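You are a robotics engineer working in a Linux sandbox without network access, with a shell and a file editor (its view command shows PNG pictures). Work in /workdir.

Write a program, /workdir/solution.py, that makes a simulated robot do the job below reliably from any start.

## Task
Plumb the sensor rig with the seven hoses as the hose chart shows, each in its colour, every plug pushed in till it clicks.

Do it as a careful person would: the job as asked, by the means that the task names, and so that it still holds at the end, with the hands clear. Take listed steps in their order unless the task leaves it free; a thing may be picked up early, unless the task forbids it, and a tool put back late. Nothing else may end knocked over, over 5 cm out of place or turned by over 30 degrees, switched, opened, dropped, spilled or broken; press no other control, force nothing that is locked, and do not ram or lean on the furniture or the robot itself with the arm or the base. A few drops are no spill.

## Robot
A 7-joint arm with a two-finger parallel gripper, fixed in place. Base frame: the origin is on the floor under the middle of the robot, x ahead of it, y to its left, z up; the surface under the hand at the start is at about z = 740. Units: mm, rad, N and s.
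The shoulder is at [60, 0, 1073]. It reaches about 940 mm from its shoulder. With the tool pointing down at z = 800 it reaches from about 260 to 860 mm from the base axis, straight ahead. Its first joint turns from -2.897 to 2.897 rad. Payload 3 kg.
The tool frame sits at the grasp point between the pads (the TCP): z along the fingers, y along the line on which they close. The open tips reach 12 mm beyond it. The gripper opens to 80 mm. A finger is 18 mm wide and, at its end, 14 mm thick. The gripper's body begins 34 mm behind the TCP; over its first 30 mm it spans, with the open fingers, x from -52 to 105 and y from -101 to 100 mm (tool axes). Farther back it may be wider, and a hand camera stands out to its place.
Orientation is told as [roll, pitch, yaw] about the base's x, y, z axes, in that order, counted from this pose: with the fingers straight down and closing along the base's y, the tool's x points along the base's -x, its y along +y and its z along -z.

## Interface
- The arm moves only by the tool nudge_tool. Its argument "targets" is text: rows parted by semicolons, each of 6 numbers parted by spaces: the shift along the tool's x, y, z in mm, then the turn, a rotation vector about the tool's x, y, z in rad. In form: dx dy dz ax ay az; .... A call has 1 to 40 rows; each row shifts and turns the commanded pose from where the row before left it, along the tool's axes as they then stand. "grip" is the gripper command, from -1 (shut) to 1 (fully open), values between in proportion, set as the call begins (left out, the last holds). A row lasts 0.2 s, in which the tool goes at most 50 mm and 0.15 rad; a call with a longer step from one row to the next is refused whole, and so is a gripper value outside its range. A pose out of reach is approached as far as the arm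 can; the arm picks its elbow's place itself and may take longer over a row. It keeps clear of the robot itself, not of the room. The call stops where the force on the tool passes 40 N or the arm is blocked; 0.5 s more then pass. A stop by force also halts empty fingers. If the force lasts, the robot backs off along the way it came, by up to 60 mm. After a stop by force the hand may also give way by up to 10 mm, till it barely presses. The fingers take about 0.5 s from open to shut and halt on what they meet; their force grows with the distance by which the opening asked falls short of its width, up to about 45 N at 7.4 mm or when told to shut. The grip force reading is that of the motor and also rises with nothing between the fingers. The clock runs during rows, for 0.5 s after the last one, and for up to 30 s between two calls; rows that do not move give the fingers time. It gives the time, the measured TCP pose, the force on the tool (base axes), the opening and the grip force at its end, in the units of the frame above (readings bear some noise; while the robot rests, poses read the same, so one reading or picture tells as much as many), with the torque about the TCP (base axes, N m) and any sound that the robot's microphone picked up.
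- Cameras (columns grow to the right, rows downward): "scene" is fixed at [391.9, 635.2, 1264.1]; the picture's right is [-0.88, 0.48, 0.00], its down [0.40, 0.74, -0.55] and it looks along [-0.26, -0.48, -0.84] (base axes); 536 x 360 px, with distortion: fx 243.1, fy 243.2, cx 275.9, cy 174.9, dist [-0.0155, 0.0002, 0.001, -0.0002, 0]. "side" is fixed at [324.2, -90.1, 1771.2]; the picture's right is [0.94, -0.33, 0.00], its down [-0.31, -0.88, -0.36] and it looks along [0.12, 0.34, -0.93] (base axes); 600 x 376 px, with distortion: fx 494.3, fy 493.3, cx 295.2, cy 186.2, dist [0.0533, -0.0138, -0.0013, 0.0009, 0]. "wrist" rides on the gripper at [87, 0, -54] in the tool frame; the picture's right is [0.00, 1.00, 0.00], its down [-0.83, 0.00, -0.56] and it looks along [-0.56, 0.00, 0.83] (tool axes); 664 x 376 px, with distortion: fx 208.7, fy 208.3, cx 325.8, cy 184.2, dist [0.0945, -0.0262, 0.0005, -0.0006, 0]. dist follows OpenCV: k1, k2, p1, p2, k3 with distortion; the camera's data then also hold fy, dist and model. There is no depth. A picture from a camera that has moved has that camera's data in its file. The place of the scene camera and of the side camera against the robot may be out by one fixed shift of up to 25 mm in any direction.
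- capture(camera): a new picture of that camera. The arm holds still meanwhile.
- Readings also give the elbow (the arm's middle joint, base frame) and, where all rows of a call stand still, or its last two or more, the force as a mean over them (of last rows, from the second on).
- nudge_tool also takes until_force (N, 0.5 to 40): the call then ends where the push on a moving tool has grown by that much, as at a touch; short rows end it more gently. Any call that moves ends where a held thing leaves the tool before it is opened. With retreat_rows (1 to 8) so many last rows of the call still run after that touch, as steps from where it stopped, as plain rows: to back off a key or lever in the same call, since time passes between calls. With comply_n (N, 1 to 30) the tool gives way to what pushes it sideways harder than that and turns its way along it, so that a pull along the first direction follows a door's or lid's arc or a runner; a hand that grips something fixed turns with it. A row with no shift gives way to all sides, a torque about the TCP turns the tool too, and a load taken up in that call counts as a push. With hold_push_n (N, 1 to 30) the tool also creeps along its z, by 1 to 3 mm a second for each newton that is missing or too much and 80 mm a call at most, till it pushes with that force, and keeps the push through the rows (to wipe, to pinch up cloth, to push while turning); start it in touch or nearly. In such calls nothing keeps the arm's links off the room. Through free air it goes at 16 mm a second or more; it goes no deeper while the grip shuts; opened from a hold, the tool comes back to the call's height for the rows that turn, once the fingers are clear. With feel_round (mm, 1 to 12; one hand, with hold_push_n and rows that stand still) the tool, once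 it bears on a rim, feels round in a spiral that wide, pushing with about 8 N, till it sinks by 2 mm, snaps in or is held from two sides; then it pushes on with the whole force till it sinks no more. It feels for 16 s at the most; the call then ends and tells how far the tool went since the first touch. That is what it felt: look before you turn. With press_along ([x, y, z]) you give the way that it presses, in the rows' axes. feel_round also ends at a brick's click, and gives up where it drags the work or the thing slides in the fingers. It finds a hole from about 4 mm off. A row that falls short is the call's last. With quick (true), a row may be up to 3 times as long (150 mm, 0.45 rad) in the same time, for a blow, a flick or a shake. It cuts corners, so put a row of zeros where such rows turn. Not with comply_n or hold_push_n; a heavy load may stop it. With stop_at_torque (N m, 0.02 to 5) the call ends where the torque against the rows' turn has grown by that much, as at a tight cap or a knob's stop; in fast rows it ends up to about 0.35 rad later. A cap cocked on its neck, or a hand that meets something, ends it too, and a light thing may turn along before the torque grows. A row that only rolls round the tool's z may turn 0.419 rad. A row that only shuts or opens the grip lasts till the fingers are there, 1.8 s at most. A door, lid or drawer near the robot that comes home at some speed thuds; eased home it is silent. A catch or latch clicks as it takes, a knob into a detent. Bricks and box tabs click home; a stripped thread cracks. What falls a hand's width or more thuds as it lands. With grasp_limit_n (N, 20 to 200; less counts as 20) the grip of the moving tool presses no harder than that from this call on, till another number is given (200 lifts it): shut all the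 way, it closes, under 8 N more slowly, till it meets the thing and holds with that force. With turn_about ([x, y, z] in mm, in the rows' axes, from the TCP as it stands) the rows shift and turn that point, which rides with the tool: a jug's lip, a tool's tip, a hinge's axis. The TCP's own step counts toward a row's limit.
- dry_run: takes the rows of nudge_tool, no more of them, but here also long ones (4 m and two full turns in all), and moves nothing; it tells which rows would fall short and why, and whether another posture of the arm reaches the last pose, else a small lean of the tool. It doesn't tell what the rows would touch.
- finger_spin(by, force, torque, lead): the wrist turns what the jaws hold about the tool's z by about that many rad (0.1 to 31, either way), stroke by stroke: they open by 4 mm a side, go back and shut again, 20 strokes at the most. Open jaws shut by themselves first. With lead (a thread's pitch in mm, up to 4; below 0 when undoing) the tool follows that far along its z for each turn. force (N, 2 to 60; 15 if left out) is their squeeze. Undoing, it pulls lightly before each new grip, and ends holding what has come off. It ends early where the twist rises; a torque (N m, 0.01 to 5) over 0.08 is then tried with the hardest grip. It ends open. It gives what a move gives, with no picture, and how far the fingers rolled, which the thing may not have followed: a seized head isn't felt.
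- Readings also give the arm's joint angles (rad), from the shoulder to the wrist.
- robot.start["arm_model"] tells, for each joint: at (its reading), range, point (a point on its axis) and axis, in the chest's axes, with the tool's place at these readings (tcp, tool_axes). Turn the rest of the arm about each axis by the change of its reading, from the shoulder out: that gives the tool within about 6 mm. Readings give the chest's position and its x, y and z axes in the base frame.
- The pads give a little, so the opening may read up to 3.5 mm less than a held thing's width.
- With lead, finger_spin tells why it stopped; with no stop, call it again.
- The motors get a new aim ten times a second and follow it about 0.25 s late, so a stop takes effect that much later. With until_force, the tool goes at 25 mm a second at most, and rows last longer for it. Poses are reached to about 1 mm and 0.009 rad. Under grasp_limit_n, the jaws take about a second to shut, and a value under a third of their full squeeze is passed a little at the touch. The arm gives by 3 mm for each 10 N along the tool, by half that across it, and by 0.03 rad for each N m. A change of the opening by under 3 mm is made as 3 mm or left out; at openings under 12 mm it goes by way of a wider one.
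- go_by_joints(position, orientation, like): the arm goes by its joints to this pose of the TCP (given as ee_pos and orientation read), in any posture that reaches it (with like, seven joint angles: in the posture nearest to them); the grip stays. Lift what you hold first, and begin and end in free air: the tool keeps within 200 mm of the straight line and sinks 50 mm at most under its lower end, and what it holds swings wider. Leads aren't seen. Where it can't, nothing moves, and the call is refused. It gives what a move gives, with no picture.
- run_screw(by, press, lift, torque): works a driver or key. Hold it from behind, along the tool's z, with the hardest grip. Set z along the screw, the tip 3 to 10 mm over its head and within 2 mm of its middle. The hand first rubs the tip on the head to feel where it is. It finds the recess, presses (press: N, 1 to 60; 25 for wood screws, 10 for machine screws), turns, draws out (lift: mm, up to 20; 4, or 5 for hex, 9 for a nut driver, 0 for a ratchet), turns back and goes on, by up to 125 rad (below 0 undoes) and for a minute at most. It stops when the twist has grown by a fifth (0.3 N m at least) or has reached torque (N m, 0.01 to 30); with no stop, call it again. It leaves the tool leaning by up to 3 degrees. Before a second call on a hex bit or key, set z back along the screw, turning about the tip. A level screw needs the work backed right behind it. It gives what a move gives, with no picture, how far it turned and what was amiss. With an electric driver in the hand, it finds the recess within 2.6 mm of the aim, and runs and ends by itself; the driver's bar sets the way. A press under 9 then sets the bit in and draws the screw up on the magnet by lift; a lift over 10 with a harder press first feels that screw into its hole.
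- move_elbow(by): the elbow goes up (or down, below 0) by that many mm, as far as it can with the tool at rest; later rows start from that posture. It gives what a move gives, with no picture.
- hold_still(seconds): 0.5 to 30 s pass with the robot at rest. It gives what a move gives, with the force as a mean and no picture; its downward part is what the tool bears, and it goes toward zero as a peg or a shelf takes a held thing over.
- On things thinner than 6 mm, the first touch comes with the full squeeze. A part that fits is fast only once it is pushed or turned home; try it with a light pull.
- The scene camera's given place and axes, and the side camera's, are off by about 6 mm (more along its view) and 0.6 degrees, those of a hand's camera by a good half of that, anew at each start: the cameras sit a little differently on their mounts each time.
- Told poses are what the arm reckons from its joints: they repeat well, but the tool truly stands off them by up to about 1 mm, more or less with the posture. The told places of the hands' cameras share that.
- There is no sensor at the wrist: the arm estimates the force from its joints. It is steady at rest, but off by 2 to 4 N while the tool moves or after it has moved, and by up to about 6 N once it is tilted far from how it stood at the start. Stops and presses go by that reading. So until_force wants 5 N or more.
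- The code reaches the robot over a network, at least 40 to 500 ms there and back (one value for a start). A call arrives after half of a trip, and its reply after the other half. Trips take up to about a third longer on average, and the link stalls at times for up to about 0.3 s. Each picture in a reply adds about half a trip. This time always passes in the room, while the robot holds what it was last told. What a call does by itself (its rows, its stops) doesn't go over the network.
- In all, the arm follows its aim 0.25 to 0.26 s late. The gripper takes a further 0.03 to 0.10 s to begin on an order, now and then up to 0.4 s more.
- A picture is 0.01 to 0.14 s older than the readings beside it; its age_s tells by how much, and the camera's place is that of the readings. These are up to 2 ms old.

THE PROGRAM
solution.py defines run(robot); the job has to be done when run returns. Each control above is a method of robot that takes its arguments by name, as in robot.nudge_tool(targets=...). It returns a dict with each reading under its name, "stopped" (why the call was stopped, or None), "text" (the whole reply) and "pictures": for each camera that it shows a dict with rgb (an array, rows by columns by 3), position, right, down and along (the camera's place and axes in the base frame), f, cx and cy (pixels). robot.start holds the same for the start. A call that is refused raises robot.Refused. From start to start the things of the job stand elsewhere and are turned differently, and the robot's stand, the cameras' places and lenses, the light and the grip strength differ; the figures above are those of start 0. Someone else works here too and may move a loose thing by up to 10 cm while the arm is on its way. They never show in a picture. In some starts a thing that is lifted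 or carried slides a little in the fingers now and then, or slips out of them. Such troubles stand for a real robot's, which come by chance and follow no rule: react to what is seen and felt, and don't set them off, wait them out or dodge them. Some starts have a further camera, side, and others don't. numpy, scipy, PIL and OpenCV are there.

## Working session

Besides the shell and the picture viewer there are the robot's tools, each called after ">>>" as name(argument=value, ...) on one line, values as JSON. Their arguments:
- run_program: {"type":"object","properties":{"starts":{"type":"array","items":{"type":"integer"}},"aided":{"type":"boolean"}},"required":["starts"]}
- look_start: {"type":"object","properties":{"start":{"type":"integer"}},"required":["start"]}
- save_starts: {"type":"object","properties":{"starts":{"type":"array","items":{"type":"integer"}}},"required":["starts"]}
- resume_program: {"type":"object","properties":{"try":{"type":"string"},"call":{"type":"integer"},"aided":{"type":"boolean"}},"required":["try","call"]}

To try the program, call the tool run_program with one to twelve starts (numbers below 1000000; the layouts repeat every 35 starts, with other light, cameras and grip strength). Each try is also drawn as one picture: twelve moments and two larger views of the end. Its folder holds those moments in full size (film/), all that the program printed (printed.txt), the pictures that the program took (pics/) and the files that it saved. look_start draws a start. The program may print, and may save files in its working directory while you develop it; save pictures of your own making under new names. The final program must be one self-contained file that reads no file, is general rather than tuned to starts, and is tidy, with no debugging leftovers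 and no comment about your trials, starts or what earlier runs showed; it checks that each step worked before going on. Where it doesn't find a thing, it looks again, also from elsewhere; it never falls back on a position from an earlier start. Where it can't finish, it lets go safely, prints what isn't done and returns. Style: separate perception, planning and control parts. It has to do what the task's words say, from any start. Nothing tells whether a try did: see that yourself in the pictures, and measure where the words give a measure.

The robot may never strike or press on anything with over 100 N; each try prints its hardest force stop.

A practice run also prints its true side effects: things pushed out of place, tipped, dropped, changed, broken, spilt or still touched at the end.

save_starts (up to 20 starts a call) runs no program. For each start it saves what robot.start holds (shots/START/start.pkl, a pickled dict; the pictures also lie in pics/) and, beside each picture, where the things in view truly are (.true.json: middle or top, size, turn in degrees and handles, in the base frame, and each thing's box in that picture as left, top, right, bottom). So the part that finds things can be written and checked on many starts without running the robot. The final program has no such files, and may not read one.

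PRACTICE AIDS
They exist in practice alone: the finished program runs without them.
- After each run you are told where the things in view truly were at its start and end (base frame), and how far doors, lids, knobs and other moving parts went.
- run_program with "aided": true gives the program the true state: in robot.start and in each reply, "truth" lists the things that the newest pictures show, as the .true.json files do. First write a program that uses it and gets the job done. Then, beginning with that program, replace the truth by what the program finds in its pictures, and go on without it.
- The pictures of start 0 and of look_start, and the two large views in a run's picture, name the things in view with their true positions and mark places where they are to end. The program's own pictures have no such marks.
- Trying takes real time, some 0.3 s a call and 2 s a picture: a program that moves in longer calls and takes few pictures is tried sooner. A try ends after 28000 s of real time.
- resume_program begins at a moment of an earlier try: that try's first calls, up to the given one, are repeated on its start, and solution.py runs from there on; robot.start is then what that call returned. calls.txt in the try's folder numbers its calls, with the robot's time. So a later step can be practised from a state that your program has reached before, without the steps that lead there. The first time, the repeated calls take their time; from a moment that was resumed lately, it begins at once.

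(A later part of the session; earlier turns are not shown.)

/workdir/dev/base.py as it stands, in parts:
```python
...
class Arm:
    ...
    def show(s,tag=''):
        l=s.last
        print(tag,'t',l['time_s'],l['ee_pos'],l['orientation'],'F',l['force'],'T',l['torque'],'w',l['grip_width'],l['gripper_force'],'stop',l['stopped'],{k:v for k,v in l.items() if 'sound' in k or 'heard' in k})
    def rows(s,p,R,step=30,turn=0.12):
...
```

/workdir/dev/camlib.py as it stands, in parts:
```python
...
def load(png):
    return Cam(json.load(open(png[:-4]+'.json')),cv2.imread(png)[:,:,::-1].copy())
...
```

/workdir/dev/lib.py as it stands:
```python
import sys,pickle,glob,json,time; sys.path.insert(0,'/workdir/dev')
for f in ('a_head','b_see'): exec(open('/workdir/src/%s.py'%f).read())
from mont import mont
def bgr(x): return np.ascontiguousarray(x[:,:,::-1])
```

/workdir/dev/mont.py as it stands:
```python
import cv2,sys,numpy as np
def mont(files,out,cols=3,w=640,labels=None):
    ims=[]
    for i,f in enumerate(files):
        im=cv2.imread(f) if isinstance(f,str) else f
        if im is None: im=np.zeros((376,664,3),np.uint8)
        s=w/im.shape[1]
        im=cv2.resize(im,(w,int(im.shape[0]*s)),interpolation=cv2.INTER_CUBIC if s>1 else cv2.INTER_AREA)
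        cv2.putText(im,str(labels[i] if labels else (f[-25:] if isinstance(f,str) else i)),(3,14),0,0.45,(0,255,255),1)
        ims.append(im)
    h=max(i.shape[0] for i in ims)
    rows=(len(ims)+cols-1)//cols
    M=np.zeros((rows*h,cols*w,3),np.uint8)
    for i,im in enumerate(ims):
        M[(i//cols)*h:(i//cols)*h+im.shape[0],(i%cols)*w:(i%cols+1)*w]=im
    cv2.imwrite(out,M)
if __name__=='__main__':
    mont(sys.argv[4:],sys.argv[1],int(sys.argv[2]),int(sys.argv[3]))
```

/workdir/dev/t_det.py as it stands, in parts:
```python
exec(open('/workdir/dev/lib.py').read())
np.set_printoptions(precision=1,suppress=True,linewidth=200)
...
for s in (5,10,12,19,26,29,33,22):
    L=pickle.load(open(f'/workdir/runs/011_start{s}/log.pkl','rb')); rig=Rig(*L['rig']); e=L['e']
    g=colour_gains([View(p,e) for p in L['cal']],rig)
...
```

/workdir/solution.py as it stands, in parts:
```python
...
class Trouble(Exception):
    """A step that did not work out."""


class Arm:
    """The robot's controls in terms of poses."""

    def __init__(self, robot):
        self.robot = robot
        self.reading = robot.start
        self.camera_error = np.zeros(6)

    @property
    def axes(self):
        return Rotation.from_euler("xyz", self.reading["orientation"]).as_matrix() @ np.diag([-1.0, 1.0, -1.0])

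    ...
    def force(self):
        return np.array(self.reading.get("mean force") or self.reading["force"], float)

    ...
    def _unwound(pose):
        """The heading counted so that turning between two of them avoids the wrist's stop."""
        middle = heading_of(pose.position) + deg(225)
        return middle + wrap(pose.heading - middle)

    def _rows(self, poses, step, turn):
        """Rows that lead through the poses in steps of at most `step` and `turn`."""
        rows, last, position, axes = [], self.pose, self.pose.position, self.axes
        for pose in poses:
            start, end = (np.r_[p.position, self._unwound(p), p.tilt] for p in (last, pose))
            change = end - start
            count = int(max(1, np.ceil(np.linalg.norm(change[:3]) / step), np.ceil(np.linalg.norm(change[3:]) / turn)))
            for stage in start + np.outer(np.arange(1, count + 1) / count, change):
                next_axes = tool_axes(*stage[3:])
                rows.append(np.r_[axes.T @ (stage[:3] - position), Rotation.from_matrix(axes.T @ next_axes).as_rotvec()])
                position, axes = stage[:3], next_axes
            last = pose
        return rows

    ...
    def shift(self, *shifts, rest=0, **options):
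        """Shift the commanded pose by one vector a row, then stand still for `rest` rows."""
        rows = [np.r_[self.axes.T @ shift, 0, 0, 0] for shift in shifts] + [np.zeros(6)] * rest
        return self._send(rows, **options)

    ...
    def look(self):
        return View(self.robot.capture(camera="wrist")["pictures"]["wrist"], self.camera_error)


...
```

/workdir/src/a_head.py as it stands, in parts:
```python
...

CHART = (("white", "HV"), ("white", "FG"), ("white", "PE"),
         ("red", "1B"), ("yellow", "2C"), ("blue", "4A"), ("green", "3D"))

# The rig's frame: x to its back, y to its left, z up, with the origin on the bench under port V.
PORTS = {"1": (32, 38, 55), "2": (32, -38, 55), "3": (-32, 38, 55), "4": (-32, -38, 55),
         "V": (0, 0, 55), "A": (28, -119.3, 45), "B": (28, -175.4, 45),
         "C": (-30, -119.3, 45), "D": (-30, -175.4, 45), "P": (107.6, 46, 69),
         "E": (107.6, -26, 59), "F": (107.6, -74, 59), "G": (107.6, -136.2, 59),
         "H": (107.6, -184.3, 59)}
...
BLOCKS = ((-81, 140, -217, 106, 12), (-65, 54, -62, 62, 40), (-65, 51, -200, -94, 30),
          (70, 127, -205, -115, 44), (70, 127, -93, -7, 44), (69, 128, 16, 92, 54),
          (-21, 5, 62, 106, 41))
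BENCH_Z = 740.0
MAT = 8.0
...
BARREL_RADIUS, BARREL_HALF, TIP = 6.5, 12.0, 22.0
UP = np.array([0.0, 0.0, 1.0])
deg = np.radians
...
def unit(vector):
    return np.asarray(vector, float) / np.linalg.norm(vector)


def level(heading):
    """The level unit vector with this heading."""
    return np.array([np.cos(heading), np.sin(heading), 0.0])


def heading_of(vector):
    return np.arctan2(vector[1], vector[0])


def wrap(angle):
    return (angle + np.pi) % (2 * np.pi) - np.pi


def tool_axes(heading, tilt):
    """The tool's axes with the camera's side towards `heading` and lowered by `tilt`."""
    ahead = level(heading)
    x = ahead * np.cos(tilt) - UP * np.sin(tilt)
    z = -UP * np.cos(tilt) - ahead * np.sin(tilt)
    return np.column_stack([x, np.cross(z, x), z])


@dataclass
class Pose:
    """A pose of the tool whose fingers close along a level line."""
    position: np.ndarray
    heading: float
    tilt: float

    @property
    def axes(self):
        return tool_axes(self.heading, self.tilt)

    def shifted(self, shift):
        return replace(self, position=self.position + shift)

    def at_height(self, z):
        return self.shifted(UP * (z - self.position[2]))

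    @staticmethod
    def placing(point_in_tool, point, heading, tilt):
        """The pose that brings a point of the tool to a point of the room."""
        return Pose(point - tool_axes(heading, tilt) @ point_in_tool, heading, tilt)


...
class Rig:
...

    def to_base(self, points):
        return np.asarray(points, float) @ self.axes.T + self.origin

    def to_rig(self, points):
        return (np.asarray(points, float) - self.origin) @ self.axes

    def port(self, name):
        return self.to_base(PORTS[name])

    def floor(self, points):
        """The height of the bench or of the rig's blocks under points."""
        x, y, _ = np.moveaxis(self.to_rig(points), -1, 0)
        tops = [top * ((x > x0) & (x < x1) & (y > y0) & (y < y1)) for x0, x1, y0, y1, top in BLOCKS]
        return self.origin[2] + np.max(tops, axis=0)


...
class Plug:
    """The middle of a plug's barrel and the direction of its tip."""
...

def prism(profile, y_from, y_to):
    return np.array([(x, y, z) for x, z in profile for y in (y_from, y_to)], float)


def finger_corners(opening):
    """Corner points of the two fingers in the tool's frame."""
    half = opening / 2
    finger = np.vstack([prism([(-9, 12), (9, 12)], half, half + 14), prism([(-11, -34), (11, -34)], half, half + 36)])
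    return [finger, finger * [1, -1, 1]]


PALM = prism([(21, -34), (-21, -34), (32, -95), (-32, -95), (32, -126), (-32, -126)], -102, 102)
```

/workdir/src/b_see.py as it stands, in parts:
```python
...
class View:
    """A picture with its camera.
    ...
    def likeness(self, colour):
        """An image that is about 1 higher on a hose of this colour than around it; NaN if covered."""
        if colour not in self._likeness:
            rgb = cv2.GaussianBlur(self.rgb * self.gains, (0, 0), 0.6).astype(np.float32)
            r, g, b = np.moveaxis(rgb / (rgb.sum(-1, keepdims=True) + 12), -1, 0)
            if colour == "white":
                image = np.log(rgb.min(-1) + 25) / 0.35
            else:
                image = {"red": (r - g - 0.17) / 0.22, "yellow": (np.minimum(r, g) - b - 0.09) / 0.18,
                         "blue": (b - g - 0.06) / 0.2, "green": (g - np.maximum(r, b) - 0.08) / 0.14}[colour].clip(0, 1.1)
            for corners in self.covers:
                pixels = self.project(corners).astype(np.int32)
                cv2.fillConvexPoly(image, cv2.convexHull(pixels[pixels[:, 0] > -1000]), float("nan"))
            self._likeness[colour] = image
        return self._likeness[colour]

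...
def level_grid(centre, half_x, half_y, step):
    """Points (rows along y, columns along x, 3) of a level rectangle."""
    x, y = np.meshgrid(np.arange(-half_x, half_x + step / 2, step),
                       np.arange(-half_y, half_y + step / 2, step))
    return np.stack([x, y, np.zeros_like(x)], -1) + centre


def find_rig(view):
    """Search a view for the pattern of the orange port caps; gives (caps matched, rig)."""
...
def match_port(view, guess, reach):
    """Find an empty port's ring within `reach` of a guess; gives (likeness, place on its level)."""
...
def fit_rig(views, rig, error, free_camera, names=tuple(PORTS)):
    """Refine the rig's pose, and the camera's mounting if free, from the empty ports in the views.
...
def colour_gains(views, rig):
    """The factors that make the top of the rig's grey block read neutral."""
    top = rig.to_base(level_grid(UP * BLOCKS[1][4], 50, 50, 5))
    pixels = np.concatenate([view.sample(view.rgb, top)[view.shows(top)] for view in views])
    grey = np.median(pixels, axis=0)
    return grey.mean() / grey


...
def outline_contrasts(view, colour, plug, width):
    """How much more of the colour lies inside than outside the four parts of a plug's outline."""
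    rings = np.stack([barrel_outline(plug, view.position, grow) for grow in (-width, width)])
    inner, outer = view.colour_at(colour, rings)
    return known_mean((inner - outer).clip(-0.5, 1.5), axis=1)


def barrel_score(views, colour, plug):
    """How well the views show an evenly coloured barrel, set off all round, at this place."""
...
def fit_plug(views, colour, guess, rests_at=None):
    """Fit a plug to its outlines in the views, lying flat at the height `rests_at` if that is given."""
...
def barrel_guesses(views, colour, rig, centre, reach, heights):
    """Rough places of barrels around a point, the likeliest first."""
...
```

View /workdir/view/a.png

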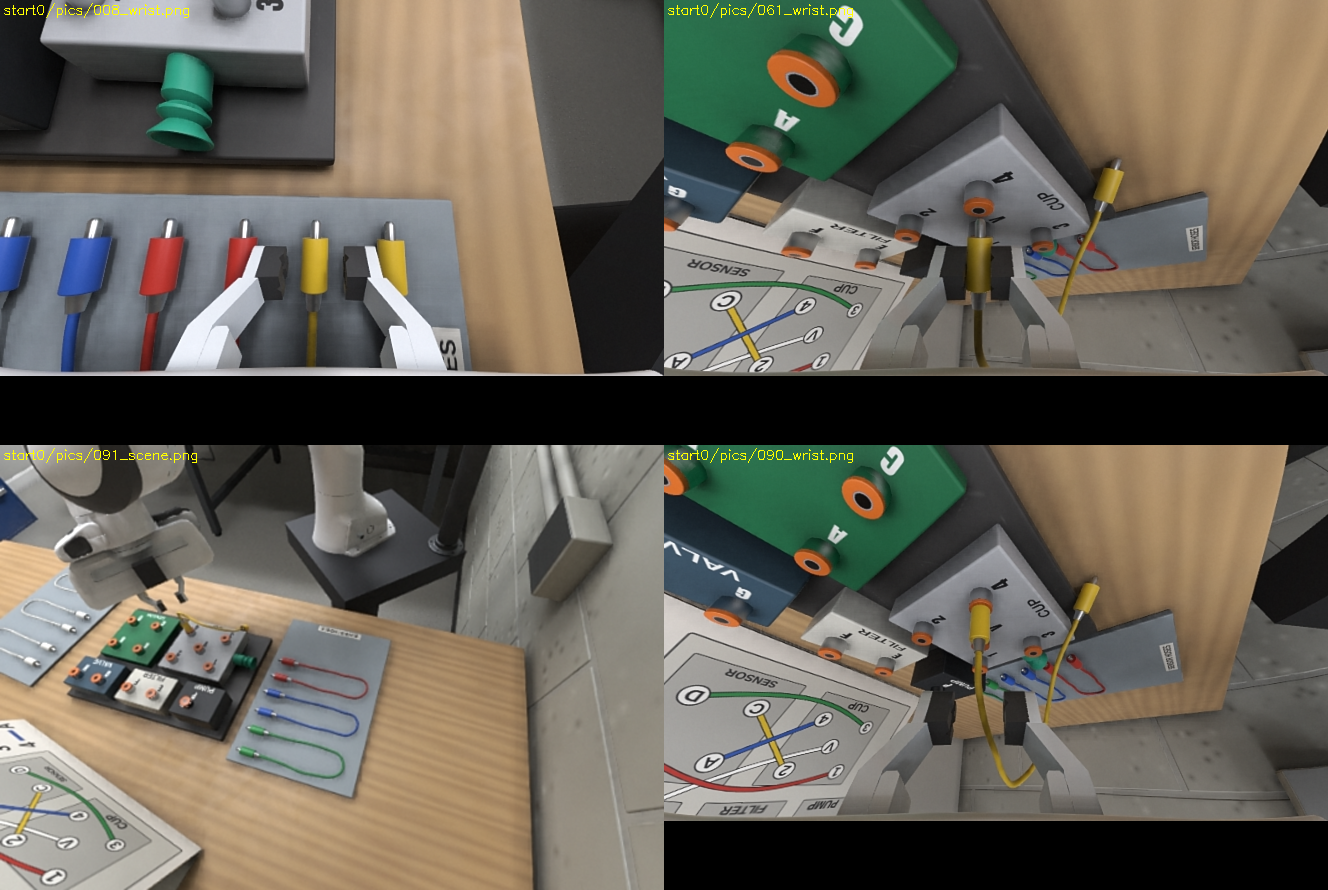

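```bash
cd /workdir && python3 - <<'E'
import re
s=open('src/b_see.py').read()
old=s[s.index("            r, g, b = np.moveaxis(rgb / (rgb.sum"):s.index("            for corners in self.covers:")]
new='''            r, g, b = np.moveaxis(rgb / (rgb.max(-1, keepdims=True) + 10), -1, 0)
            if colour == "white":
                image = np.log(rgb.min(-1) + 25) / 0.35
            else:
                image = {"red": (r - g - (g - b).clip(0)) / 0.55, "yellow": (np.minimum(r, g) - b - 0.1) / 0.45,
                         "blue": (b - g - 0.04) / 0.4, "green": (g - np.maximum(r, b)) / 0.42}[colour].clip(0, 1.1)
'''
s=s.replace(old,new)
s+='''

def rest_plug(views, colour, guess, rig):
    """Fit a loose plug; one that is about level with the bench or a mat is taken to lie flat on it."""
    plug = fit_plug(views, colour, guess)
    heights = rig.origin[2] + BARREL_RADIUS + np.array([0.0, MAT])
    height = heights[np.abs(heights - plug.centre[2]).argmin()]
    if abs(plug.centre[2] - height) < 4 and abs(plug.axis[2]) < 0.3:
        flat = fit_plug(views, colour, plug, height)
        if flat.score > plug.score - 0.1:
            return flat
    return plug


def loose_plugs(views, colour, rig, centre, reach, on_rig):
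    """The plugs of a colour that lie within `reach` of a point."""
    heights = rig.origin[2] + BARREL_RADIUS + MAT * np.arange(9 if on_rig else 2)
    fits = [rest_plug(views, colour, guess, rig) for guess in barrel_guesses(views, colour, rig, centre, reach, heights)]
    plugs = []
    for plug in sorted(fits, key=lambda fit: -fit.score):
        grounded = -4 < plug.centre[2] - BARREL_RADIUS - rig.floor(plug.centre) < 40
        if (plug.score > 0.35 and grounded and abs(plug.axis[2]) < 0.85
                and all(np.linalg.norm(plug.centre - other.centre) > 12 for other in plugs)):
            plugs.append(plug)
    return plugs


def fit_held(view, colour, plug, across):
    """Slide a held plug along its axis and `across` it until it fits its outline in the view."""
    def plug_at(values):
        return replace(plug, centre=plug.centre + values[0] * plug.axis + values[1] * across)

    def misfit(values, width):
        return -np.nan_to_num(outline_contrasts(view, colour, plug_at(values), width)).mean()

    values = min(itertools.product(np.arange(-12, 12.1, 1.5), (-2, 0, 2)), key=lambda trial: misfit(trial, 2.0))
    result = minimize(misfit, values, args=(1.2,), method="Nelder-Mead",
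                      options={"initial_simplex": np.array(values) + [[0, 0], [1, 0], [0, 1]], "xatol": 0.05})
    return replace(plug_at(result.x), score=-result.fun)
'''
open('src/b_see.py','w').write(s)
h=open('src/a_head.py').read()
h=h[:h.index("PALM = prism")]+'''HAND = (prism([(21, -34), (-21, -34), (32, -95), (-32, -95), (32, -126), (-32, -126)], -102, 102),
        prism([(-52, -45), (-20, -45), (-52, -95), (-20, -95)], -23, 23),
        prism([(97, -47), (77, -61), (90, -80), (110, -66)], -22, 22),
        prism([(90, -63), (93, -72), (28, -92), (30, -101)], -10, 10),
        np.array([55 * level(angle) + [0, 0, z] for angle in deg(np.arange(0, 360, 45)) for z in (-126, -320)]))
PALM_EDGE = np.array([(x, y, z) for x, z in ((22, -33), (22, -45), (-21, -33)) for y in range(-100, 101, 10)], float)
CAMERA, CAMERA_LOOKS = np.array([87.0, 0.0, -54.0]), np.array([-0.56, 0.0, 0.83])

'''
h=h.replace('''    def shifted(self, shift):
        return replace''','''    def to_base(self, points):
        return points @ self.axes.T + self.position

    def to_tool(self, points):
        return (points - self.position) @ self.axes

    def shifted(self, shift):
        return replace''')
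h=h.replace('''def prism(profile''','''@dataclass
class Hold:
    """How a plug sits in the hand: the middle of its barrel in the tool's frame, and the angle
    by which the hand leans back over the hose from standing square on the plug."""
    centre: np.ndarray
    lean: float

    @property
    def axis(self):
        return np.array([np.cos(self.lean), 0.0, np.sin(self.lean)])

    @property
    def tip(self):
        return self.centre + TIP * self.axis

    @property
    def pivot(self):
        """The plug turns about the point where it leaves the pads at their rear edge."""
        return self.centre - self.axis * min(BARREL_HALF, (self.centre[0] + 9) / self.axis[0])


def prism(profile''')
open('src/a_head.py','w').write(h)
E
cat > src/c_plan.py <<'E'


# ======================================================================================
# Planning
# ======================================================================================

OPENING = 27.0          # wide enough for a barrel, narrow enough to pass beside the next one
TRAVEL_Z = 925.0        # above the arches of the plugged hoses
HANGING_Z = 1065.0      # a held hose hangs free of the bench
LAY_DISTANCE = 245.0    # from a port to where the far plug of its hose is laid
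SHORT_OF_HOLE = 2.5     # where the tip comes down on the port's rim
LEAST_LEAN = deg(29)    # of a hold that can be swung upright in a port

# What stands around the rig, in its frame: the chart that leans behind it and a bin on its right.
CHART_FACE = np.array([(160 + 0.36 * z, y, z) for y in range(-330, 221, 15) for z in range(0, 311, 15)])
BIN = level_grid(np.array([120.0, -620.0, 130.0]), 120, 120, 20).reshape(-1, 3)


def ring(centre, radius):
    return np.array([centre + radius * level(angle) for angle in deg(np.arange(0, 360, 45))])


def distance_to_segments(point, segments):
    """The level distance from a point to the nearest of some segments."""
    distances = [np.inf]
    for start, end in segments:
        way, offset = (end - start)[:2], (point - start)[:2]
        distances.append(np.linalg.norm(offset - way * np.clip(offset @ way / (way @ way), 0, 1)))
    return min(distances)


def hose_span(plug):
    """The stretch that a plug and its half of a folded hose take up on a mat."""
    return plug.centre + TIP * plug.axis, plug.centre - 160 * plug.axis


class Obstacles:
    """Points on everything rigid that the hand could meet."""

    def __init__(self, rig, seated, lying):
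        tops = [np.stack(np.meshgrid(np.linspace(x0, x1, (x1 - x0) // 8), np.linspace(y0, y1, (y1 - y0) // 8), top), -1)
                for x0, x1, y0, y1, top in BLOCKS]
        points = [rig.to_base(part.reshape(-1, 3)) for part in tops + [CHART_FACE, BIN]]
        points += [ring(rig.port(name), 8) for name in PORTS]
        points += [ring(rig.port(name) + UP * height, radius)
                   for name in seated for height, radius in ((12, 6.5), (24, 6.5), (33, 3))]
        for plug in lying:
            side = unit(np.cross(plug.axis, UP))
            points.append([plug.centre + along * plug.axis + BARREL_RADIUS * out
                           for along in (-12, -4, 4, 12) for out in (side, UP, -side)])
        self.points = np.concatenate(points)
        self.ground = rig.origin[2] + MAT
        self._planes = {}

    def clearance(self, pose, opening):
        """How far the hand stays from everything; the fingers, which have to go close, get 4 mm extra."""
        if opening not in self._planes:
            self._planes[opening] = [np.unique(ConvexHull(part).equations.round(6), axis=0)
                                     for part in finger_corners(opening) + list(HAND)]
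        near = pose.to_tool(self.points[np.linalg.norm(self.points - pose.position, axis=1) < 340])
        gaps = [(near @ planes[:, :3].T + planes[:, 3]).max(axis=1).min(initial=99) for planes in self._planes[opening]]
        above_ground = pose.to_base(np.concatenate(HAND))[:, 2].min() - self.ground + MAT
        return min(gaps[0] + 4, gaps[1] + 4, above_ground, *gaps[2:])


def crowding(clearance):
    return 3 * max(0.0, 9 - clearance)


def near_wrist_stop(pose):
    """A cost that grows as the hand's heading nears the one that the wrist cannot take."""
    return max(0.0, 35 - abs(np.degrees(wrap(pose.heading - heading_of(pose.position) - deg(45)))))


def viewing(point, heading, tilt, distance):
    """The pose from which the hand's camera looks at a point."""
    return Pose.placing(CAMERA + CAMERA_LOOKS * distance, point, heading, tilt)


def grasp(plug, lean, skew=0.0):
    """The pose that takes a lying plug, the fingertips just clear of the ground, and the hold it gives."""
    axis, down = np.array([np.cos(lean), 0, np.sin(lean)]), np.array([-np.sin(lean), 0, np.cos(lean)])
    depth = 12 * np.cos(lean) + 9 * abs(np.sin(lean)) - BARREL_RADIUS + 1
    hold = Hold(5 * max(0.0, lean / deg(45)) * axis + depth * down, lean)
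    return Pose.placing(hold.centre, plug.centre, heading_of(plug.axis) + skew, -lean - np.arcsin(plug.axis[2])), hold


def plan_grasps(plug, obstacles):
    """The free ways to take a plug as (pose, hold), the best first."""
    options = []
    for lean, skew in itertools.product((45, 40, 35, 30, 15, 0, -15), (0, 10, -10, 20, -20)):
        pose, hold = grasp(plug, deg(lean), deg(skew))
        clearance = obstacles.clearance(pose, OPENING)
        if clearance > 1 and abs(pose.tilt) < deg(55):
            cost = 45 - lean + 100 * (hold.lean < LEAST_LEAN) + 0.9 * abs(skew) + crowding(clearance + 4)
            options.append((cost, pose, hold))
    return [option[1:] for option in sorted(options, key=lambda option: option[0])]


@dataclass
class Insertion:
    """The poses with the slanted tip on the port's rim and with the plug upright and home."""
    on_rim: Pose
    home: Pose

    @staticmethod
    def into(port, hold, heading, tilt):
        pivot_height = BARREL_HALF + np.linalg.norm(hold.pivot - hold.centre)
        return Insertion(Pose.placing(hold.tip, port - SHORT_OF_HOLE * level(heading), heading, tilt),
                         Pose.placing(hold.pivot, port + UP * pivot_height, heading, tilt))


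def plan_insertions(port, hold, hose_from, obstacles):
    """The free ways to plug into a port, the best first; the hose had best trail towards `hose_from`."""
    options = []
    for heading, slant in itertools.product(deg(np.arange(0, 360, 10)), (20, 25, 30, 35, 40)):
        tilt = np.pi / 2 - hold.lean - deg(slant)
        insertion = Insertion.into(port, hold, heading, tilt)
        clearance = min(obstacles.clearance(insertion.on_rim, 12.0), obstacles.clearance(insertion.home, 22.0))
        if clearance > 1:
            off_line = abs(np.degrees(wrap(heading - heading_of(port - hose_from))))
            cost = 0.2 * off_line + 1.2 * abs(slant - 25) + crowding(clearance) + near_wrist_stop(insertion.home)
            options.append((cost, insertion))
    return [option[1] for option in sorted(options, key=lambda option: option[0])]


class Ground:
    """The part of the bench that is known to be there: all between the two mats and the rig."""

    def __init__(self, rig, plugs):
        x0, x1, y0, y1, _ = BLOCKS[0]
        corners = list(rig.to_base([(x, y, 0) for x in (x0, x1) for y in (y0, y1)]))
        corners += [end for plug in plugs for end in hose_span(plug)]
        self.edges = ConvexHull(np.array(corners)[:, :2]).equations
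        self.height = rig.origin[2] + MAT + BARREL_RADIUS

    def cost_of_lying(self, centre, heading, obstacles, spare):
        """A plug laid down here, and how hard it would be to take it up again."""
        plug = Plug(np.r_[centre[:2], self.height], level(heading))
        pose, _ = grasp(plug, deg(45))
        spans = [hose_span(other) for other in spare]
        room = min(distance_to_segments(plug.centre + along * plug.axis, spans) for along in (-30, 0, 30))
        outside = (self.edges[:, :2] @ centre[:2] + self.edges[:, 2]).max()
        wrist = pose.to_base(np.array([0, 0, -210.0]))
        return (2 * max(0.0, 60 - room) + 2 * max(0.0, outside + 20) + 0.6 * near_wrist_stop(pose)
                + crowding(obstacles.clearance(pose.shifted(-20 * plug.axis), OPENING))
                + crowding(obstacles.clearance(pose, OPENING)) + max(0.0, np.linalg.norm(wrist[:2]) - 720)), plug


def plan_lay_out(rig, ports, ground, obstacles, spare):
    """Choose the port to be plugged first and where the far plug of the hose is laid meanwhile."""
    options = []
    for name, heading in itertools.product(ports, deg(np.arange(0, 360, 4))):
        port = rig.port(name)
        cost, plug = ground.cost_of_lying(port + LAY_DISTANCE * level(heading), heading, obstacles, spare)
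        over_rig = np.mean(rig.floor(port + np.outer(np.arange(0, LAY_DISTANCE, 10), level(heading))) > rig.origin[2])
        options.append((cost + 40 * over_rig, name, plug))
    return min(options, key=lambda option: option[0])[1:]


def plan_set_down(plug, anchor, ground, obstacles, spare):
    """A handier place for an awkward plug, near where it lay and, if plugged, within its hose's reach."""
    options = []
    for heading in deg(np.arange(0, 360, 10)):
        if anchor is None:
            places = [(plug.centre + distance * level(heading), heading_of(plug.axis) + deg(turn))
                      for distance in (50, 100, 150, 200, 260) for turn in (-90, -45, 0, 45, 90)]
        else:
            places = [(anchor + distance * level(heading), heading) for distance in (170, 200, 230)]
        for centre, facing in places:
            cost, place = ground.cost_of_lying(centre, facing, obstacles, spare)
            effort = 0.05 * np.linalg.norm(place.centre - plug.centre) + 4 * (1 - place.axis @ plug.axis)
            options.append((cost + effort, place))
    return min(options, key=lambda option: option[0])[1]


def has_twin(plug, plugs, rig):
    """Whether a plug still lies as supplied: beside the other end of its hose, facing the rig."""
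    return plug.axis @ unit(rig.origin - plug.centre) > 0.3 and any(
        other is not plug and other.axis @ plug.axis > 0.85 and np.linalg.norm(other.centre - plug.centre) < 60
        for other in plugs)
E
cat > src/d_arm.py <<'E'


# ======================================================================================
# Control
# ======================================================================================

class Trouble(Exception):
    """A step that did not work out."""


class Arm:
    """The robot's controls in terms of poses."""

    def __init__(self, robot):
        self.robot = robot
        self.reading = robot.start
        self.aim = self.pose.position
        self.clicked = False

    @property
    def axes(self):
        return Rotation.from_euler("xyz", self.reading["orientation"]).as_matrix() @ np.diag([-1.0, 1.0, -1.0])

    @property
    def pose(self):
        axes = self.axes
        return Pose(np.array(self.reading["ee_pos"], float),
                    np.arctan2(axes[0, 1], -axes[1, 1]), np.arctan2(-axes[2, 0], -axes[2, 2]))

    @property
    def force(self):
        return np.array(self.reading.get("mean force") or self.reading["force"], float)

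    @property
    def width(self):
        return self.reading["grip_width"]

    @staticmethod
    def _unwound(pose):
        """The heading counted so that turning between two of them avoids the wrist's stop."""
        middle = heading_of(pose.position) + deg(225)
        return middle + wrap(pose.heading - middle)

    def _rows(self, poses, step, turn):
        """Rows that lead through the poses in steps of at most `step` and `turn`."""
        rows, last, position, axes = [], replace(self.pose, position=self.aim), self.aim, self.axes
        for pose in poses:
            start, end = (np.r_[p.position, self._unwound(p), p.tilt] for p in (last, pose))
            change = end - start
            count = int(max(1, np.ceil(np.linalg.norm(change[:3]) / step), np.ceil(np.linalg.norm(change[3:]) / turn)))
            for stage in start + np.outer(np.arange(1, count + 1) / count, change):
                next_axes = tool_axes(*stage[3:])
                rows.append(np.r_[axes.T @ (stage[:3] - position), Rotation.from_matrix(axes.T @ next_axes).as_rotvec()])
                position, axes = stage[:3], next_axes
            last = pose
        return rows

    @staticmethod
    def _text(rows):
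        return "; ".join(" ".join("%.5f" % value for value in row) for row in rows)

    def _send(self, rows, end, **options):
        """Run rows that end at the position `end`; tells whether all of them ran."""
        for first in range(0, len(rows), 40):
            self.reading = self.robot.nudge_tool(targets=self._text(rows[first:first + 40]), **options)
            self.clicked |= "snap" in str(self.reading.get("heard"))
            if self.reading["stopped"]:
                self.aim = self.pose.position
                return False
        self.aim = end
        return True

    def reaches(self, *poses):
        return "every row is in reach" in self.robot.dry_run(targets=self._text(self._rows(poses, 250, 0.7)))

    def feel(self, *poses, speed=20.0, force=7.0, **options):
        """Move slowly through poses; tells whether something was touched on the way."""
        return not self._send(self._rows(poses, speed * 0.2, 0.05), poses[-1].position, until_force=force, **options)

    def move(self, *poses, speed=240.0, **options):
        """Move through free air."""
        ran = self._send(self._rows(poses, speed * 0.2, 0.14), poses[-1].position, **options)
        miss = self.pose.position - self.aim
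        self.aim = self.aim + miss * (1.0 if np.linalg.norm(miss) > 3 else 0.4)
        if not ran or np.linalg.norm(miss) > 12 or (self.axes * poses[-1].axes).sum() < 2.99:
            raise Trouble(self.reading["stopped"] or "a pose was out of reach")

    def shift(self, *shifts, rest=0, **options):
        """Shift the commanded pose by one vector a row, then stand still for `rest` rows."""
        rows = [np.r_[self.axes.T @ shift, 0, 0, 0] for shift in shifts] + [np.zeros(6)] * rest
        return self._send(rows, self.aim + np.sum(shifts, axis=0), **options)

    def grip(self, opening, **options):
        self.shift(rest=1, grip=opening / 40 - 1, **options)

    def over(self, pose):
        """The way to a pose above the hoses: straight up from here if need be, then across."""
        here = self.pose
        rise = [here.at_height(TRAVEL_Z)] if here.position[2] < TRAVEL_Z - 10 else []
        return rise + [pose.at_height(max(TRAVEL_Z, pose.position[2]))]


class Eye:
    """The hand's camera."""

    def __init__(self, arm):
        self.arm = arm
        self.error = np.zeros(6)
        self.gains = np.ones(3)

    def look(self, mask_hand=True):
        picture = self.arm.robot.capture(camera="wrist")["pictures"]["wrist"]
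        parts = finger_corners(self.arm.width) + [PALM_EDGE] if mask_hand else []
        return View(picture, self.error, self.gains, [self.arm.pose.to_base(part) for part in parts])

    def look_from(self, *choices):
        """A view from the first of some poses that is in reach."""
        for pose in choices:
            way = self.arm.over(pose)
            if self.arm.reaches(*way):
                self.arm.move(*way)
                return self.look()
        raise Trouble("no place to look from is in reach")

    def look_twice(self, point, turn=0.0):
        """Two views of a point from the robot's side, a hand's width apart."""
        headings = [heading_of(point) + deg(180) + turn + deg(offset) for offset in (0, 40, -40, 90)]
        return [self.look_from(*[viewing(point, heading, deg(-12), 280).shifted(side * level(heading + np.pi / 2))
                                 for heading in headings]) for side in (-60, 60)]
E
cat > src/e_job.py <<'E'


class Plumber:
    """Carries out the job, one plug at a time."""

    def __init__(self, robot):
        self.arm = Arm(robot)
        self.eye = Eye(self.arm)
        self.rig = None
        self.ground = None
        self.seated = set()
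        self.lying = {colour: [] for colour, _ in CHART}
        self.expected = None
        self.holding = None

    # ---- finding things ----

    def locate_rig(self):
        """Find the rig roughly, then measure it and the camera's mounting from all round."""
        score, rig = max((find_rig(View(picture)) for picture in self.arm.robot.start["pictures"].values()),
                         key=lambda found: found[0])
        for bearing in deg([0, 45, -45, 20, -20]):
            if score > 8:
                break
            score, rig = find_rig(self.eye.look_from(viewing(560 * level(bearing) + UP * BENCH_Z, bearing + np.pi, deg(-20), 420)))
        if rig is None:
            raise Trouble("the rig was not found")
        middle = rig.to_base((20, -65, 55))
        self.arm.grip(OPENING)
        views = [self.eye.look_from(*[viewing(middle, rig.yaw + deg(heading + offset), deg(tilt), distance)
                                      for offset in (0, 20, -20, 45, -45)])
                 for heading, tilt, distance in ((100, -30, 270), (180, -10, 230), (265, 10, 260), (265, -35, 230))]
        self.rig, self.eye.error, agreeing = fit_rig(views, rig, self.eye.error, free_camera=True)
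        if agreeing < 20:
            raise Trouble("the rig's ports were not made out")
        self.eye.gains = colour_gains(views, self.rig)

    def survey(self):
        """Look for the hoses on both sides of the rig."""
        for side, colours in ((200, ("red", "yellow", "blue", "green")), (-320, ("white",))):
            self.scan(self.rig.to_base((0, side, MAT)), colours, 200)
        self.ground = Ground(self.rig, self.loose())

    def scan(self, centre, colours, reach, turn=0.0, on_rig=False):
        """Renew what is known about the loose plugs around a point; gives the views."""
        views = self.eye.look_twice(centre, turn)
        for colour in colours:
            found = loose_plugs(views, colour, self.rig, centre, reach, on_rig)
            elsewhere = [plug for plug in self.lying[colour] if np.abs(plug.centre - centre)[:2].max() > reach
                         and all(np.linalg.norm(plug.centre - other.centre) > 12 for other in found)]
            self.lying[colour] = found + elsewhere
        return views

    def loose(self, but=()):
        return [plug for plugs in self.lying.values() for plug in plugs if not any(plug is other for other in but)]

    def obstacles(self, but=()):
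        return Obstacles(self.rig, self.seated, self.loose(but))

    def choose_plug(self, colour, anchor):
        """The known plug to take next: the far end of the hose at `anchor`, or one of a new hose."""
        plugs = self.lying[colour]
        strays = [plug for plug in plugs if colour != "white" or not has_twin(plug, plugs, self.rig)]
        if anchor is not None:
            strays = [plug for plug in strays if np.linalg.norm(plug.centre - anchor) < 340]
        if self.expected is not None:
            return min(strays, key=lambda plug: np.linalg.norm(plug.centre - self.expected), default=None)
        return min(plugs, key=lambda plug: np.linalg.norm(plug.centre[:2]), default=None)

    def find_plug(self, colour, anchor):
        """Look for the next plug where it should be, then farther round; gives it with the views of it."""
        known = self.choose_plug(colour, anchor) if self.expected is None else None
        first = known.centre if known else self.expected
        places = [(first, 130, 0.0, False)] if first is not None else []
        places += [(self.rig.to_base((x, y, MAT)), 200, deg(turn), abs(y + 60) < 100)
                   for turn in (0, 70) for x, y in ((20, -60), (0, 230), (0, -340))]
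        for centre, reach, turn, on_rig in places:
            views = self.scan(centre, self.lying if reach > 150 else {colour}, reach, turn, on_rig)
            plug = self.choose_plug(colour, anchor)
            if plug and np.abs(plug.centre - centre)[:2].max() < reach + 20:
                return plug, views
        raise Trouble("no loose %s plug was found" % colour)

    # ---- handling a plug ----

    def pick(self, colour, plug, views):
        """Take a lying plug by its barrel; gives the plug as it lay."""
        arm, obstacles = self.arm, self.obstacles(but=[plug])
        known = plug
        for _ in range(3):
            pose, hold = next(((pose, hold) for pose, hold in plan_grasps(plug, obstacles)
                               if arm.reaches(*arm.over(pose), pose)), (None, None))
            if pose is None:
                raise Trouble("the %s plug cannot be reached" % colour)
            arm.move(*arm.over(pose), pose.shifted(UP * 110), grip=OPENING / 40 - 1, grasp_limit_n=200)
            arm.move(pose.shifted(UP * 35), speed=100)
            view = self.eye.look()
            seen = rest_plug(views + [view], colour, plug, self.rig)
            if barrel_score([view], colour, seen) < 0.25:
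                raise Trouble("the %s plug is no longer where it was" % colour)
            settled = np.linalg.norm(seen.centre - plug.centre) < 7 and seen.axis @ plug.axis > 0.96
            skew, plug = wrap(pose.heading - heading_of(plug.axis)), seen
            if settled:
                break
        if plug.axis[2] == 0:
            plug = fit_plug([view], colour, plug, plug.centre[2])
        pose, hold = grasp(plug, hold.lean, skew)
        arm.move(pose.shifted(UP * 8), speed=50)
        arm.feel(pose, speed=12)
        arm.grip(0)
        self.lying[colour] = [other for other in self.lying[colour] if other is not known]
        self.expected = plug.centre
        if not 10 < arm.width < 13.5:
            arm.grip(OPENING)
            raise Trouble("the grasp missed the barrel")
        self.holding = hold
        return plug

    def lay_out(self, insertion, far_plug):
        """Lift the hose till it hangs, and lay its far plug down on the way to the port."""
        arm, end = self.arm, insertion.on_rim.at_height(TRAVEL_Z)
        inward, tilt = -far_plug.axis, arm.pose.tilt
        heading = heading_of(inward)
        above = Pose(far_plug.centre + 35 * inward, heading, deg(-30)).at_height(HANGING_Z)
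        if near_wrist_stop(above):
            above = replace(above, heading=end.heading)
        arm.move(arm.pose.shifted(UP * 30), speed=80)
        arm.move(arm.pose.at_height(HANGING_Z), speed=160)
        arm.move(above, speed=120)
        arm.shift(rest=3)
        self.expected = far_plug.centre
        landed = above.shifted(UP * -50 + 25 * inward)
        toppled = replace(above.shifted(UP * -115 + 110 * inward), tilt=0.0)
        arm.move(landed, toppled, end, speed=100)

    def carry(self, insertion, anchor):
        """Bring the far plug over the plugged end of its hose and on to its port."""
        arm, end = self.arm, insertion.on_rim.at_height(TRAVEL_Z - 15)
        here = arm.pose
        inward = unit((anchor - here.position) * [1, 1, 0])
        arm.move(here.shifted(UP * 30 + 10 * inward), speed=80)
        arm.move(replace(here, position=(here.position + anchor) / 2).at_height(TRAVEL_Z + 10),
                 replace(end, position=0.75 * anchor + 0.25 * end.position).at_height(TRAVEL_Z + 60), end, speed=160)

    def set_down(self, place):
        """Lay the held plug on the bench and let go."""
        arm, hold = self.arm, self.holding
        pose = Pose.placing(hold.centre, place.centre, heading_of(place.axis), -hold.lean)
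        clear = max(arm.pose.position[2] + 20, self.rig.origin[2] + 110)
        arm.move(arm.pose.at_height(clear), pose.at_height(clear), pose.shifted(UP * 25), speed=120)
        arm.feel(pose.shifted(UP * -MAT), speed=15)
        arm.grip(OPENING)
        self.holding, self.expected = None, place.centre
        arm.move(arm.pose.shifted(UP * 50), speed=100)

    # ---- plugging in ----

    def plan_insertion(self, name, hose_from):
        for insertion in plan_insertions(self.rig.port(name), self.holding, hose_from, self.obstacles())[:25]:
            if self.arm.reaches(*self.arm.over(insertion.on_rim), insertion.home):
                return insertion
        raise Trouble("port %s cannot be reached" % name)

    def check_rig(self):
        """Measure the rig again from where the hand is."""
        empty = [name for name in PORTS if name not in self.seated]
        rig, _, agreeing = fit_rig([self.eye.look()], self.rig, self.eye.error, False, empty)
        if agreeing:
            self.rig = rig

    def aim_at(self, name, colour, heading, tilt):
        """Hover over a port and compare the held plug with it; gives the insertion that lines them up."""
        arm, port = self.arm, self.rig.port(name)
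        arm.move(Insertion.into(port, self.holding, heading, tilt).on_rim.shifted(UP * 12), speed=70)
        view, pose = self.eye.look(mask_hand=False), arm.pose
        across = pose.axes[:, 1]
        plug = fit_held(view, colour, Plug(pose.to_base(self.holding.centre), pose.axes @ self.holding.axis), across)
        score, seen = match_port(view, port, 5.0)
        hold = self.holding
        if plug.score > 0.25:
            hold = replace(hold, centre=pose.to_tool(plug.centre))
            if score > 0.7:
                port = port + across * ((seen - port) @ across)
            else:
                hold.centre[1] = 0.0
        return Insertion.into(port, hold, heading, tilt)

    def push_home(self, insertion):
        """Set the tip on the rim, slide it into the hole, swing the plug upright and push; tells if it clicked."""
        arm = self.arm
        arm.clicked = False
        arm.move(insertion.on_rim.shifted(UP * 4), speed=40)
        if not arm.feel(insertion.on_rim.shifted(UP * -6), speed=5, force=6):
            return False
        way = (insertion.home.position - arm.aim) * [1, 1, 0]
        arm.shift(rest=1, grip=-1, grasp_limit_n=20)
        arm.shift(*[way / 12 - UP * 0.1] * 12)
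        arm.shift(rest=1, grip=-1, grasp_limit_n=200)
        arm.shift(*[UP * -1.5] * 4)
        while not arm.clicked and arm.pose.position[2] > insertion.home.position[2] - 4 and arm.force[2] < 34:
            if not arm.shift(UP * -1.5):
                break
        return arm.clicked

    def insert(self, name, colour, insertion):
        arm, heading, tilt = self.arm, insertion.home.heading, insertion.home.tilt
        self.check_rig()
        if not self.push_home(self.aim_at(name, colour, heading, tilt)):
            arm.shift(*[UP * 8] * 5)
            raise Trouble("the plug did not click into port %s" % name)
        self.seated.add(name)
        self.holding = None
        arm.shift(UP * 3, UP * 3)
        arm.grip(22)
        arm.move(arm.pose.shifted(UP * 40), speed=70)

    # ---- the job ----

    def plug_next(self, colour, ports):
        """Plug in one more end of a hose."""
        empty = [name for name in ports if name not in self.seated]
        anchor = next((self.rig.port(name) for name in ports if name in self.seated), None)
        plug = self.pick(colour, *self.find_plug(colour, anchor))
        if anchor is None:
            self.forget_twin(colour, plug)
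        if self.holding.lean < LEAST_LEAN:
            self.set_down(plan_set_down(plug, anchor, self.ground, self.obstacles(), self.loose()))
        elif anchor is None:
            name, far_plug = plan_lay_out(self.rig, empty, self.ground, self.obstacles(), self.loose())
            insertion = self.plan_insertion(name, far_plug.centre)
            self.lay_out(insertion, far_plug)
            self.insert(name, colour, insertion)
        else:
            insertion = self.plan_insertion(empty[0], anchor)
            self.carry(insertion, anchor)
            self.insert(empty[0], colour, insertion)
            self.expected = None

    def forget_twin(self, colour, plug):
        """The other end of a lifted hose no longer lies where it did."""
        self.lying[colour] = [other for other in self.lying[colour]
                              if colour == "white" and np.linalg.norm(other.centre - plug.centre) > 45]

    def let_go(self, ports):
        """Lay down whatever is held, and raise the hand."""
        arm = self.arm
        if self.holding and arm.width > 5:
            anchor = next((self.rig.port(name) for name in ports if name in self.seated), None)
            held = Plug(arm.pose.position, level(arm.pose.heading))
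            self.set_down(plan_set_down(held, anchor, self.ground, self.obstacles(), self.loose()))
        self.holding = None
        arm.grip(OPENING)
        arm.move(arm.pose.at_height(max(TRAVEL_Z, arm.pose.position[2])), speed=100)

    def plumb(self, colour, ports):
        self.expected = None
        for _ in range(5):
            if self.seated.issuperset(ports):
                return
            try:
                self.plug_next(colour, ports)
            except Trouble as trouble:
                print("%s hose %s-%s: %s" % (colour, *ports, trouble))
                self.let_go(ports)


def run(robot):
    plumber = Plumber(robot)
    plumber.locate_rig()
    plumber.survey()
    for colour, ports in CHART:
        plumber.plumb(colour, ports)
    plumber.let_go("")
E
cat > src/x_log.py <<'E'


# ---- development log ----
import functools, traceback, time as _t
_LOG=open('log.txt','w'); _S={}
np.set_printoptions(precision=1,suppress=True,linewidth=220)
def L(*a):
    _LOG.write('%6.1f '%_S['p'].arm.reading['time_s']+' '.join(str(x) for x in a)+'\n'); _LOG.flush()
def _f(x):
    p=_S['p']; r=p.rig
    if isinstance(x,Plug): return 'Plug(%s h%.0f r%.0f s%.2f)'%(r.to_rig(x.centre),np.degrees(wrap(heading_of(x.axis)-r.yaw))%360,np.degrees(np.arcsin(x.axis[2])),x.score)
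    if isinstance(x,Pose): return 'Pose(%s h%.0f t%.0f)'%(r.to_rig(x.position),np.degrees(x.heading-r.yaw)%360,np.degrees(x.tilt))
    if isinstance(x,Insertion): return 'Ins(%s)'%_f(x.on_rim)
    if isinstance(x,Hold): return 'Hold(%s %.0f)'%(x.centre,np.degrees(x.lean))
    if isinstance(x,(list,tuple)): return '['+' '.join(_f(y) for y in x)+']'
    if isinstance(x,(View,Plumber,Obstacles,Ground,Rig,Arm,Eye)): return '.'
    if isinstance(x,float): return '%.2f'%x
    return str(x)
def _truth(point,col=''):
    T=[t for t in _S['p'].arm.reading.get('truth') or [] if 'plug' in t['name'] and t['name'].startswith(col)]
    return min(T,key=lambda t:np.linalg.norm(t['centre']-point),default=None)
def _wrap(owner,name,args=False):
    fn=owner[name] if isinstance(owner,dict) else getattr(owner,name)
    @functools.wraps(fn)
    def w(*a,**k):
        try: r=fn(*a,**k)
        except Trouble as e: L(name,'TROUBLE',e); raise
        L(name,_f(a) if args else '','->',_f(r)); return r
    if isinstance(owner,dict): owner[name]=w
    else: setattr(owner,name,w)
for n in ('loose_plugs','plan_lay_out','plan_set_down'): _wrap(globals(),n)
for n in ('pick','plan_insertion','lay_out','carry','set_down'): _wrap(Plumber,n)
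for n in ('insert','plumb'): _wrap(Plumber,n,True)
_fh=fit_held
def fit_held(view,colour,plug,across):
    r=_fh(view,colour,plug,across); d=r.centre-plug.centre; _S['view']=view
    L('held slide %.1f y %.1f score %.2f'%(d@plug.axis,d@across,r.score),_f(_S['p'].holding)); return r
_aim=Plumber.aim_at
def _aim_at(s,name,colour,heading,tilt,*a):
    _S['port']=name; _S['col']=colour; r=_aim(s,name,colour,heading,tilt,*a); P=s.rig.port(name); sc,seen=match_port(_S['view'],P,5.)
    L('port',name,'score %.2f'%sc,(seen-P)@tool_axes(heading,0)*[1,-1,-1],'pic',_S['n']); return r
Plumber.aim_at=_aim_at
_ph=Plumber.push_home
def _push(s,ins,*a):
    _S['ins']=ins
    try: r=_ph(s,ins,*a)
    finally: _S['ins']=None
    L('push_home',r); return r
Plumber.push_home=_push
_cr=Plumber.check_rig
def _check(s,*a):
    o=s.rig; r=_cr(s,*a); L('rig moved',s.rig.origin-o.origin,'%.2f'%np.degrees(s.rig.yaw-o.yaw)); return r
Plumber.check_rig=_check
class _R:
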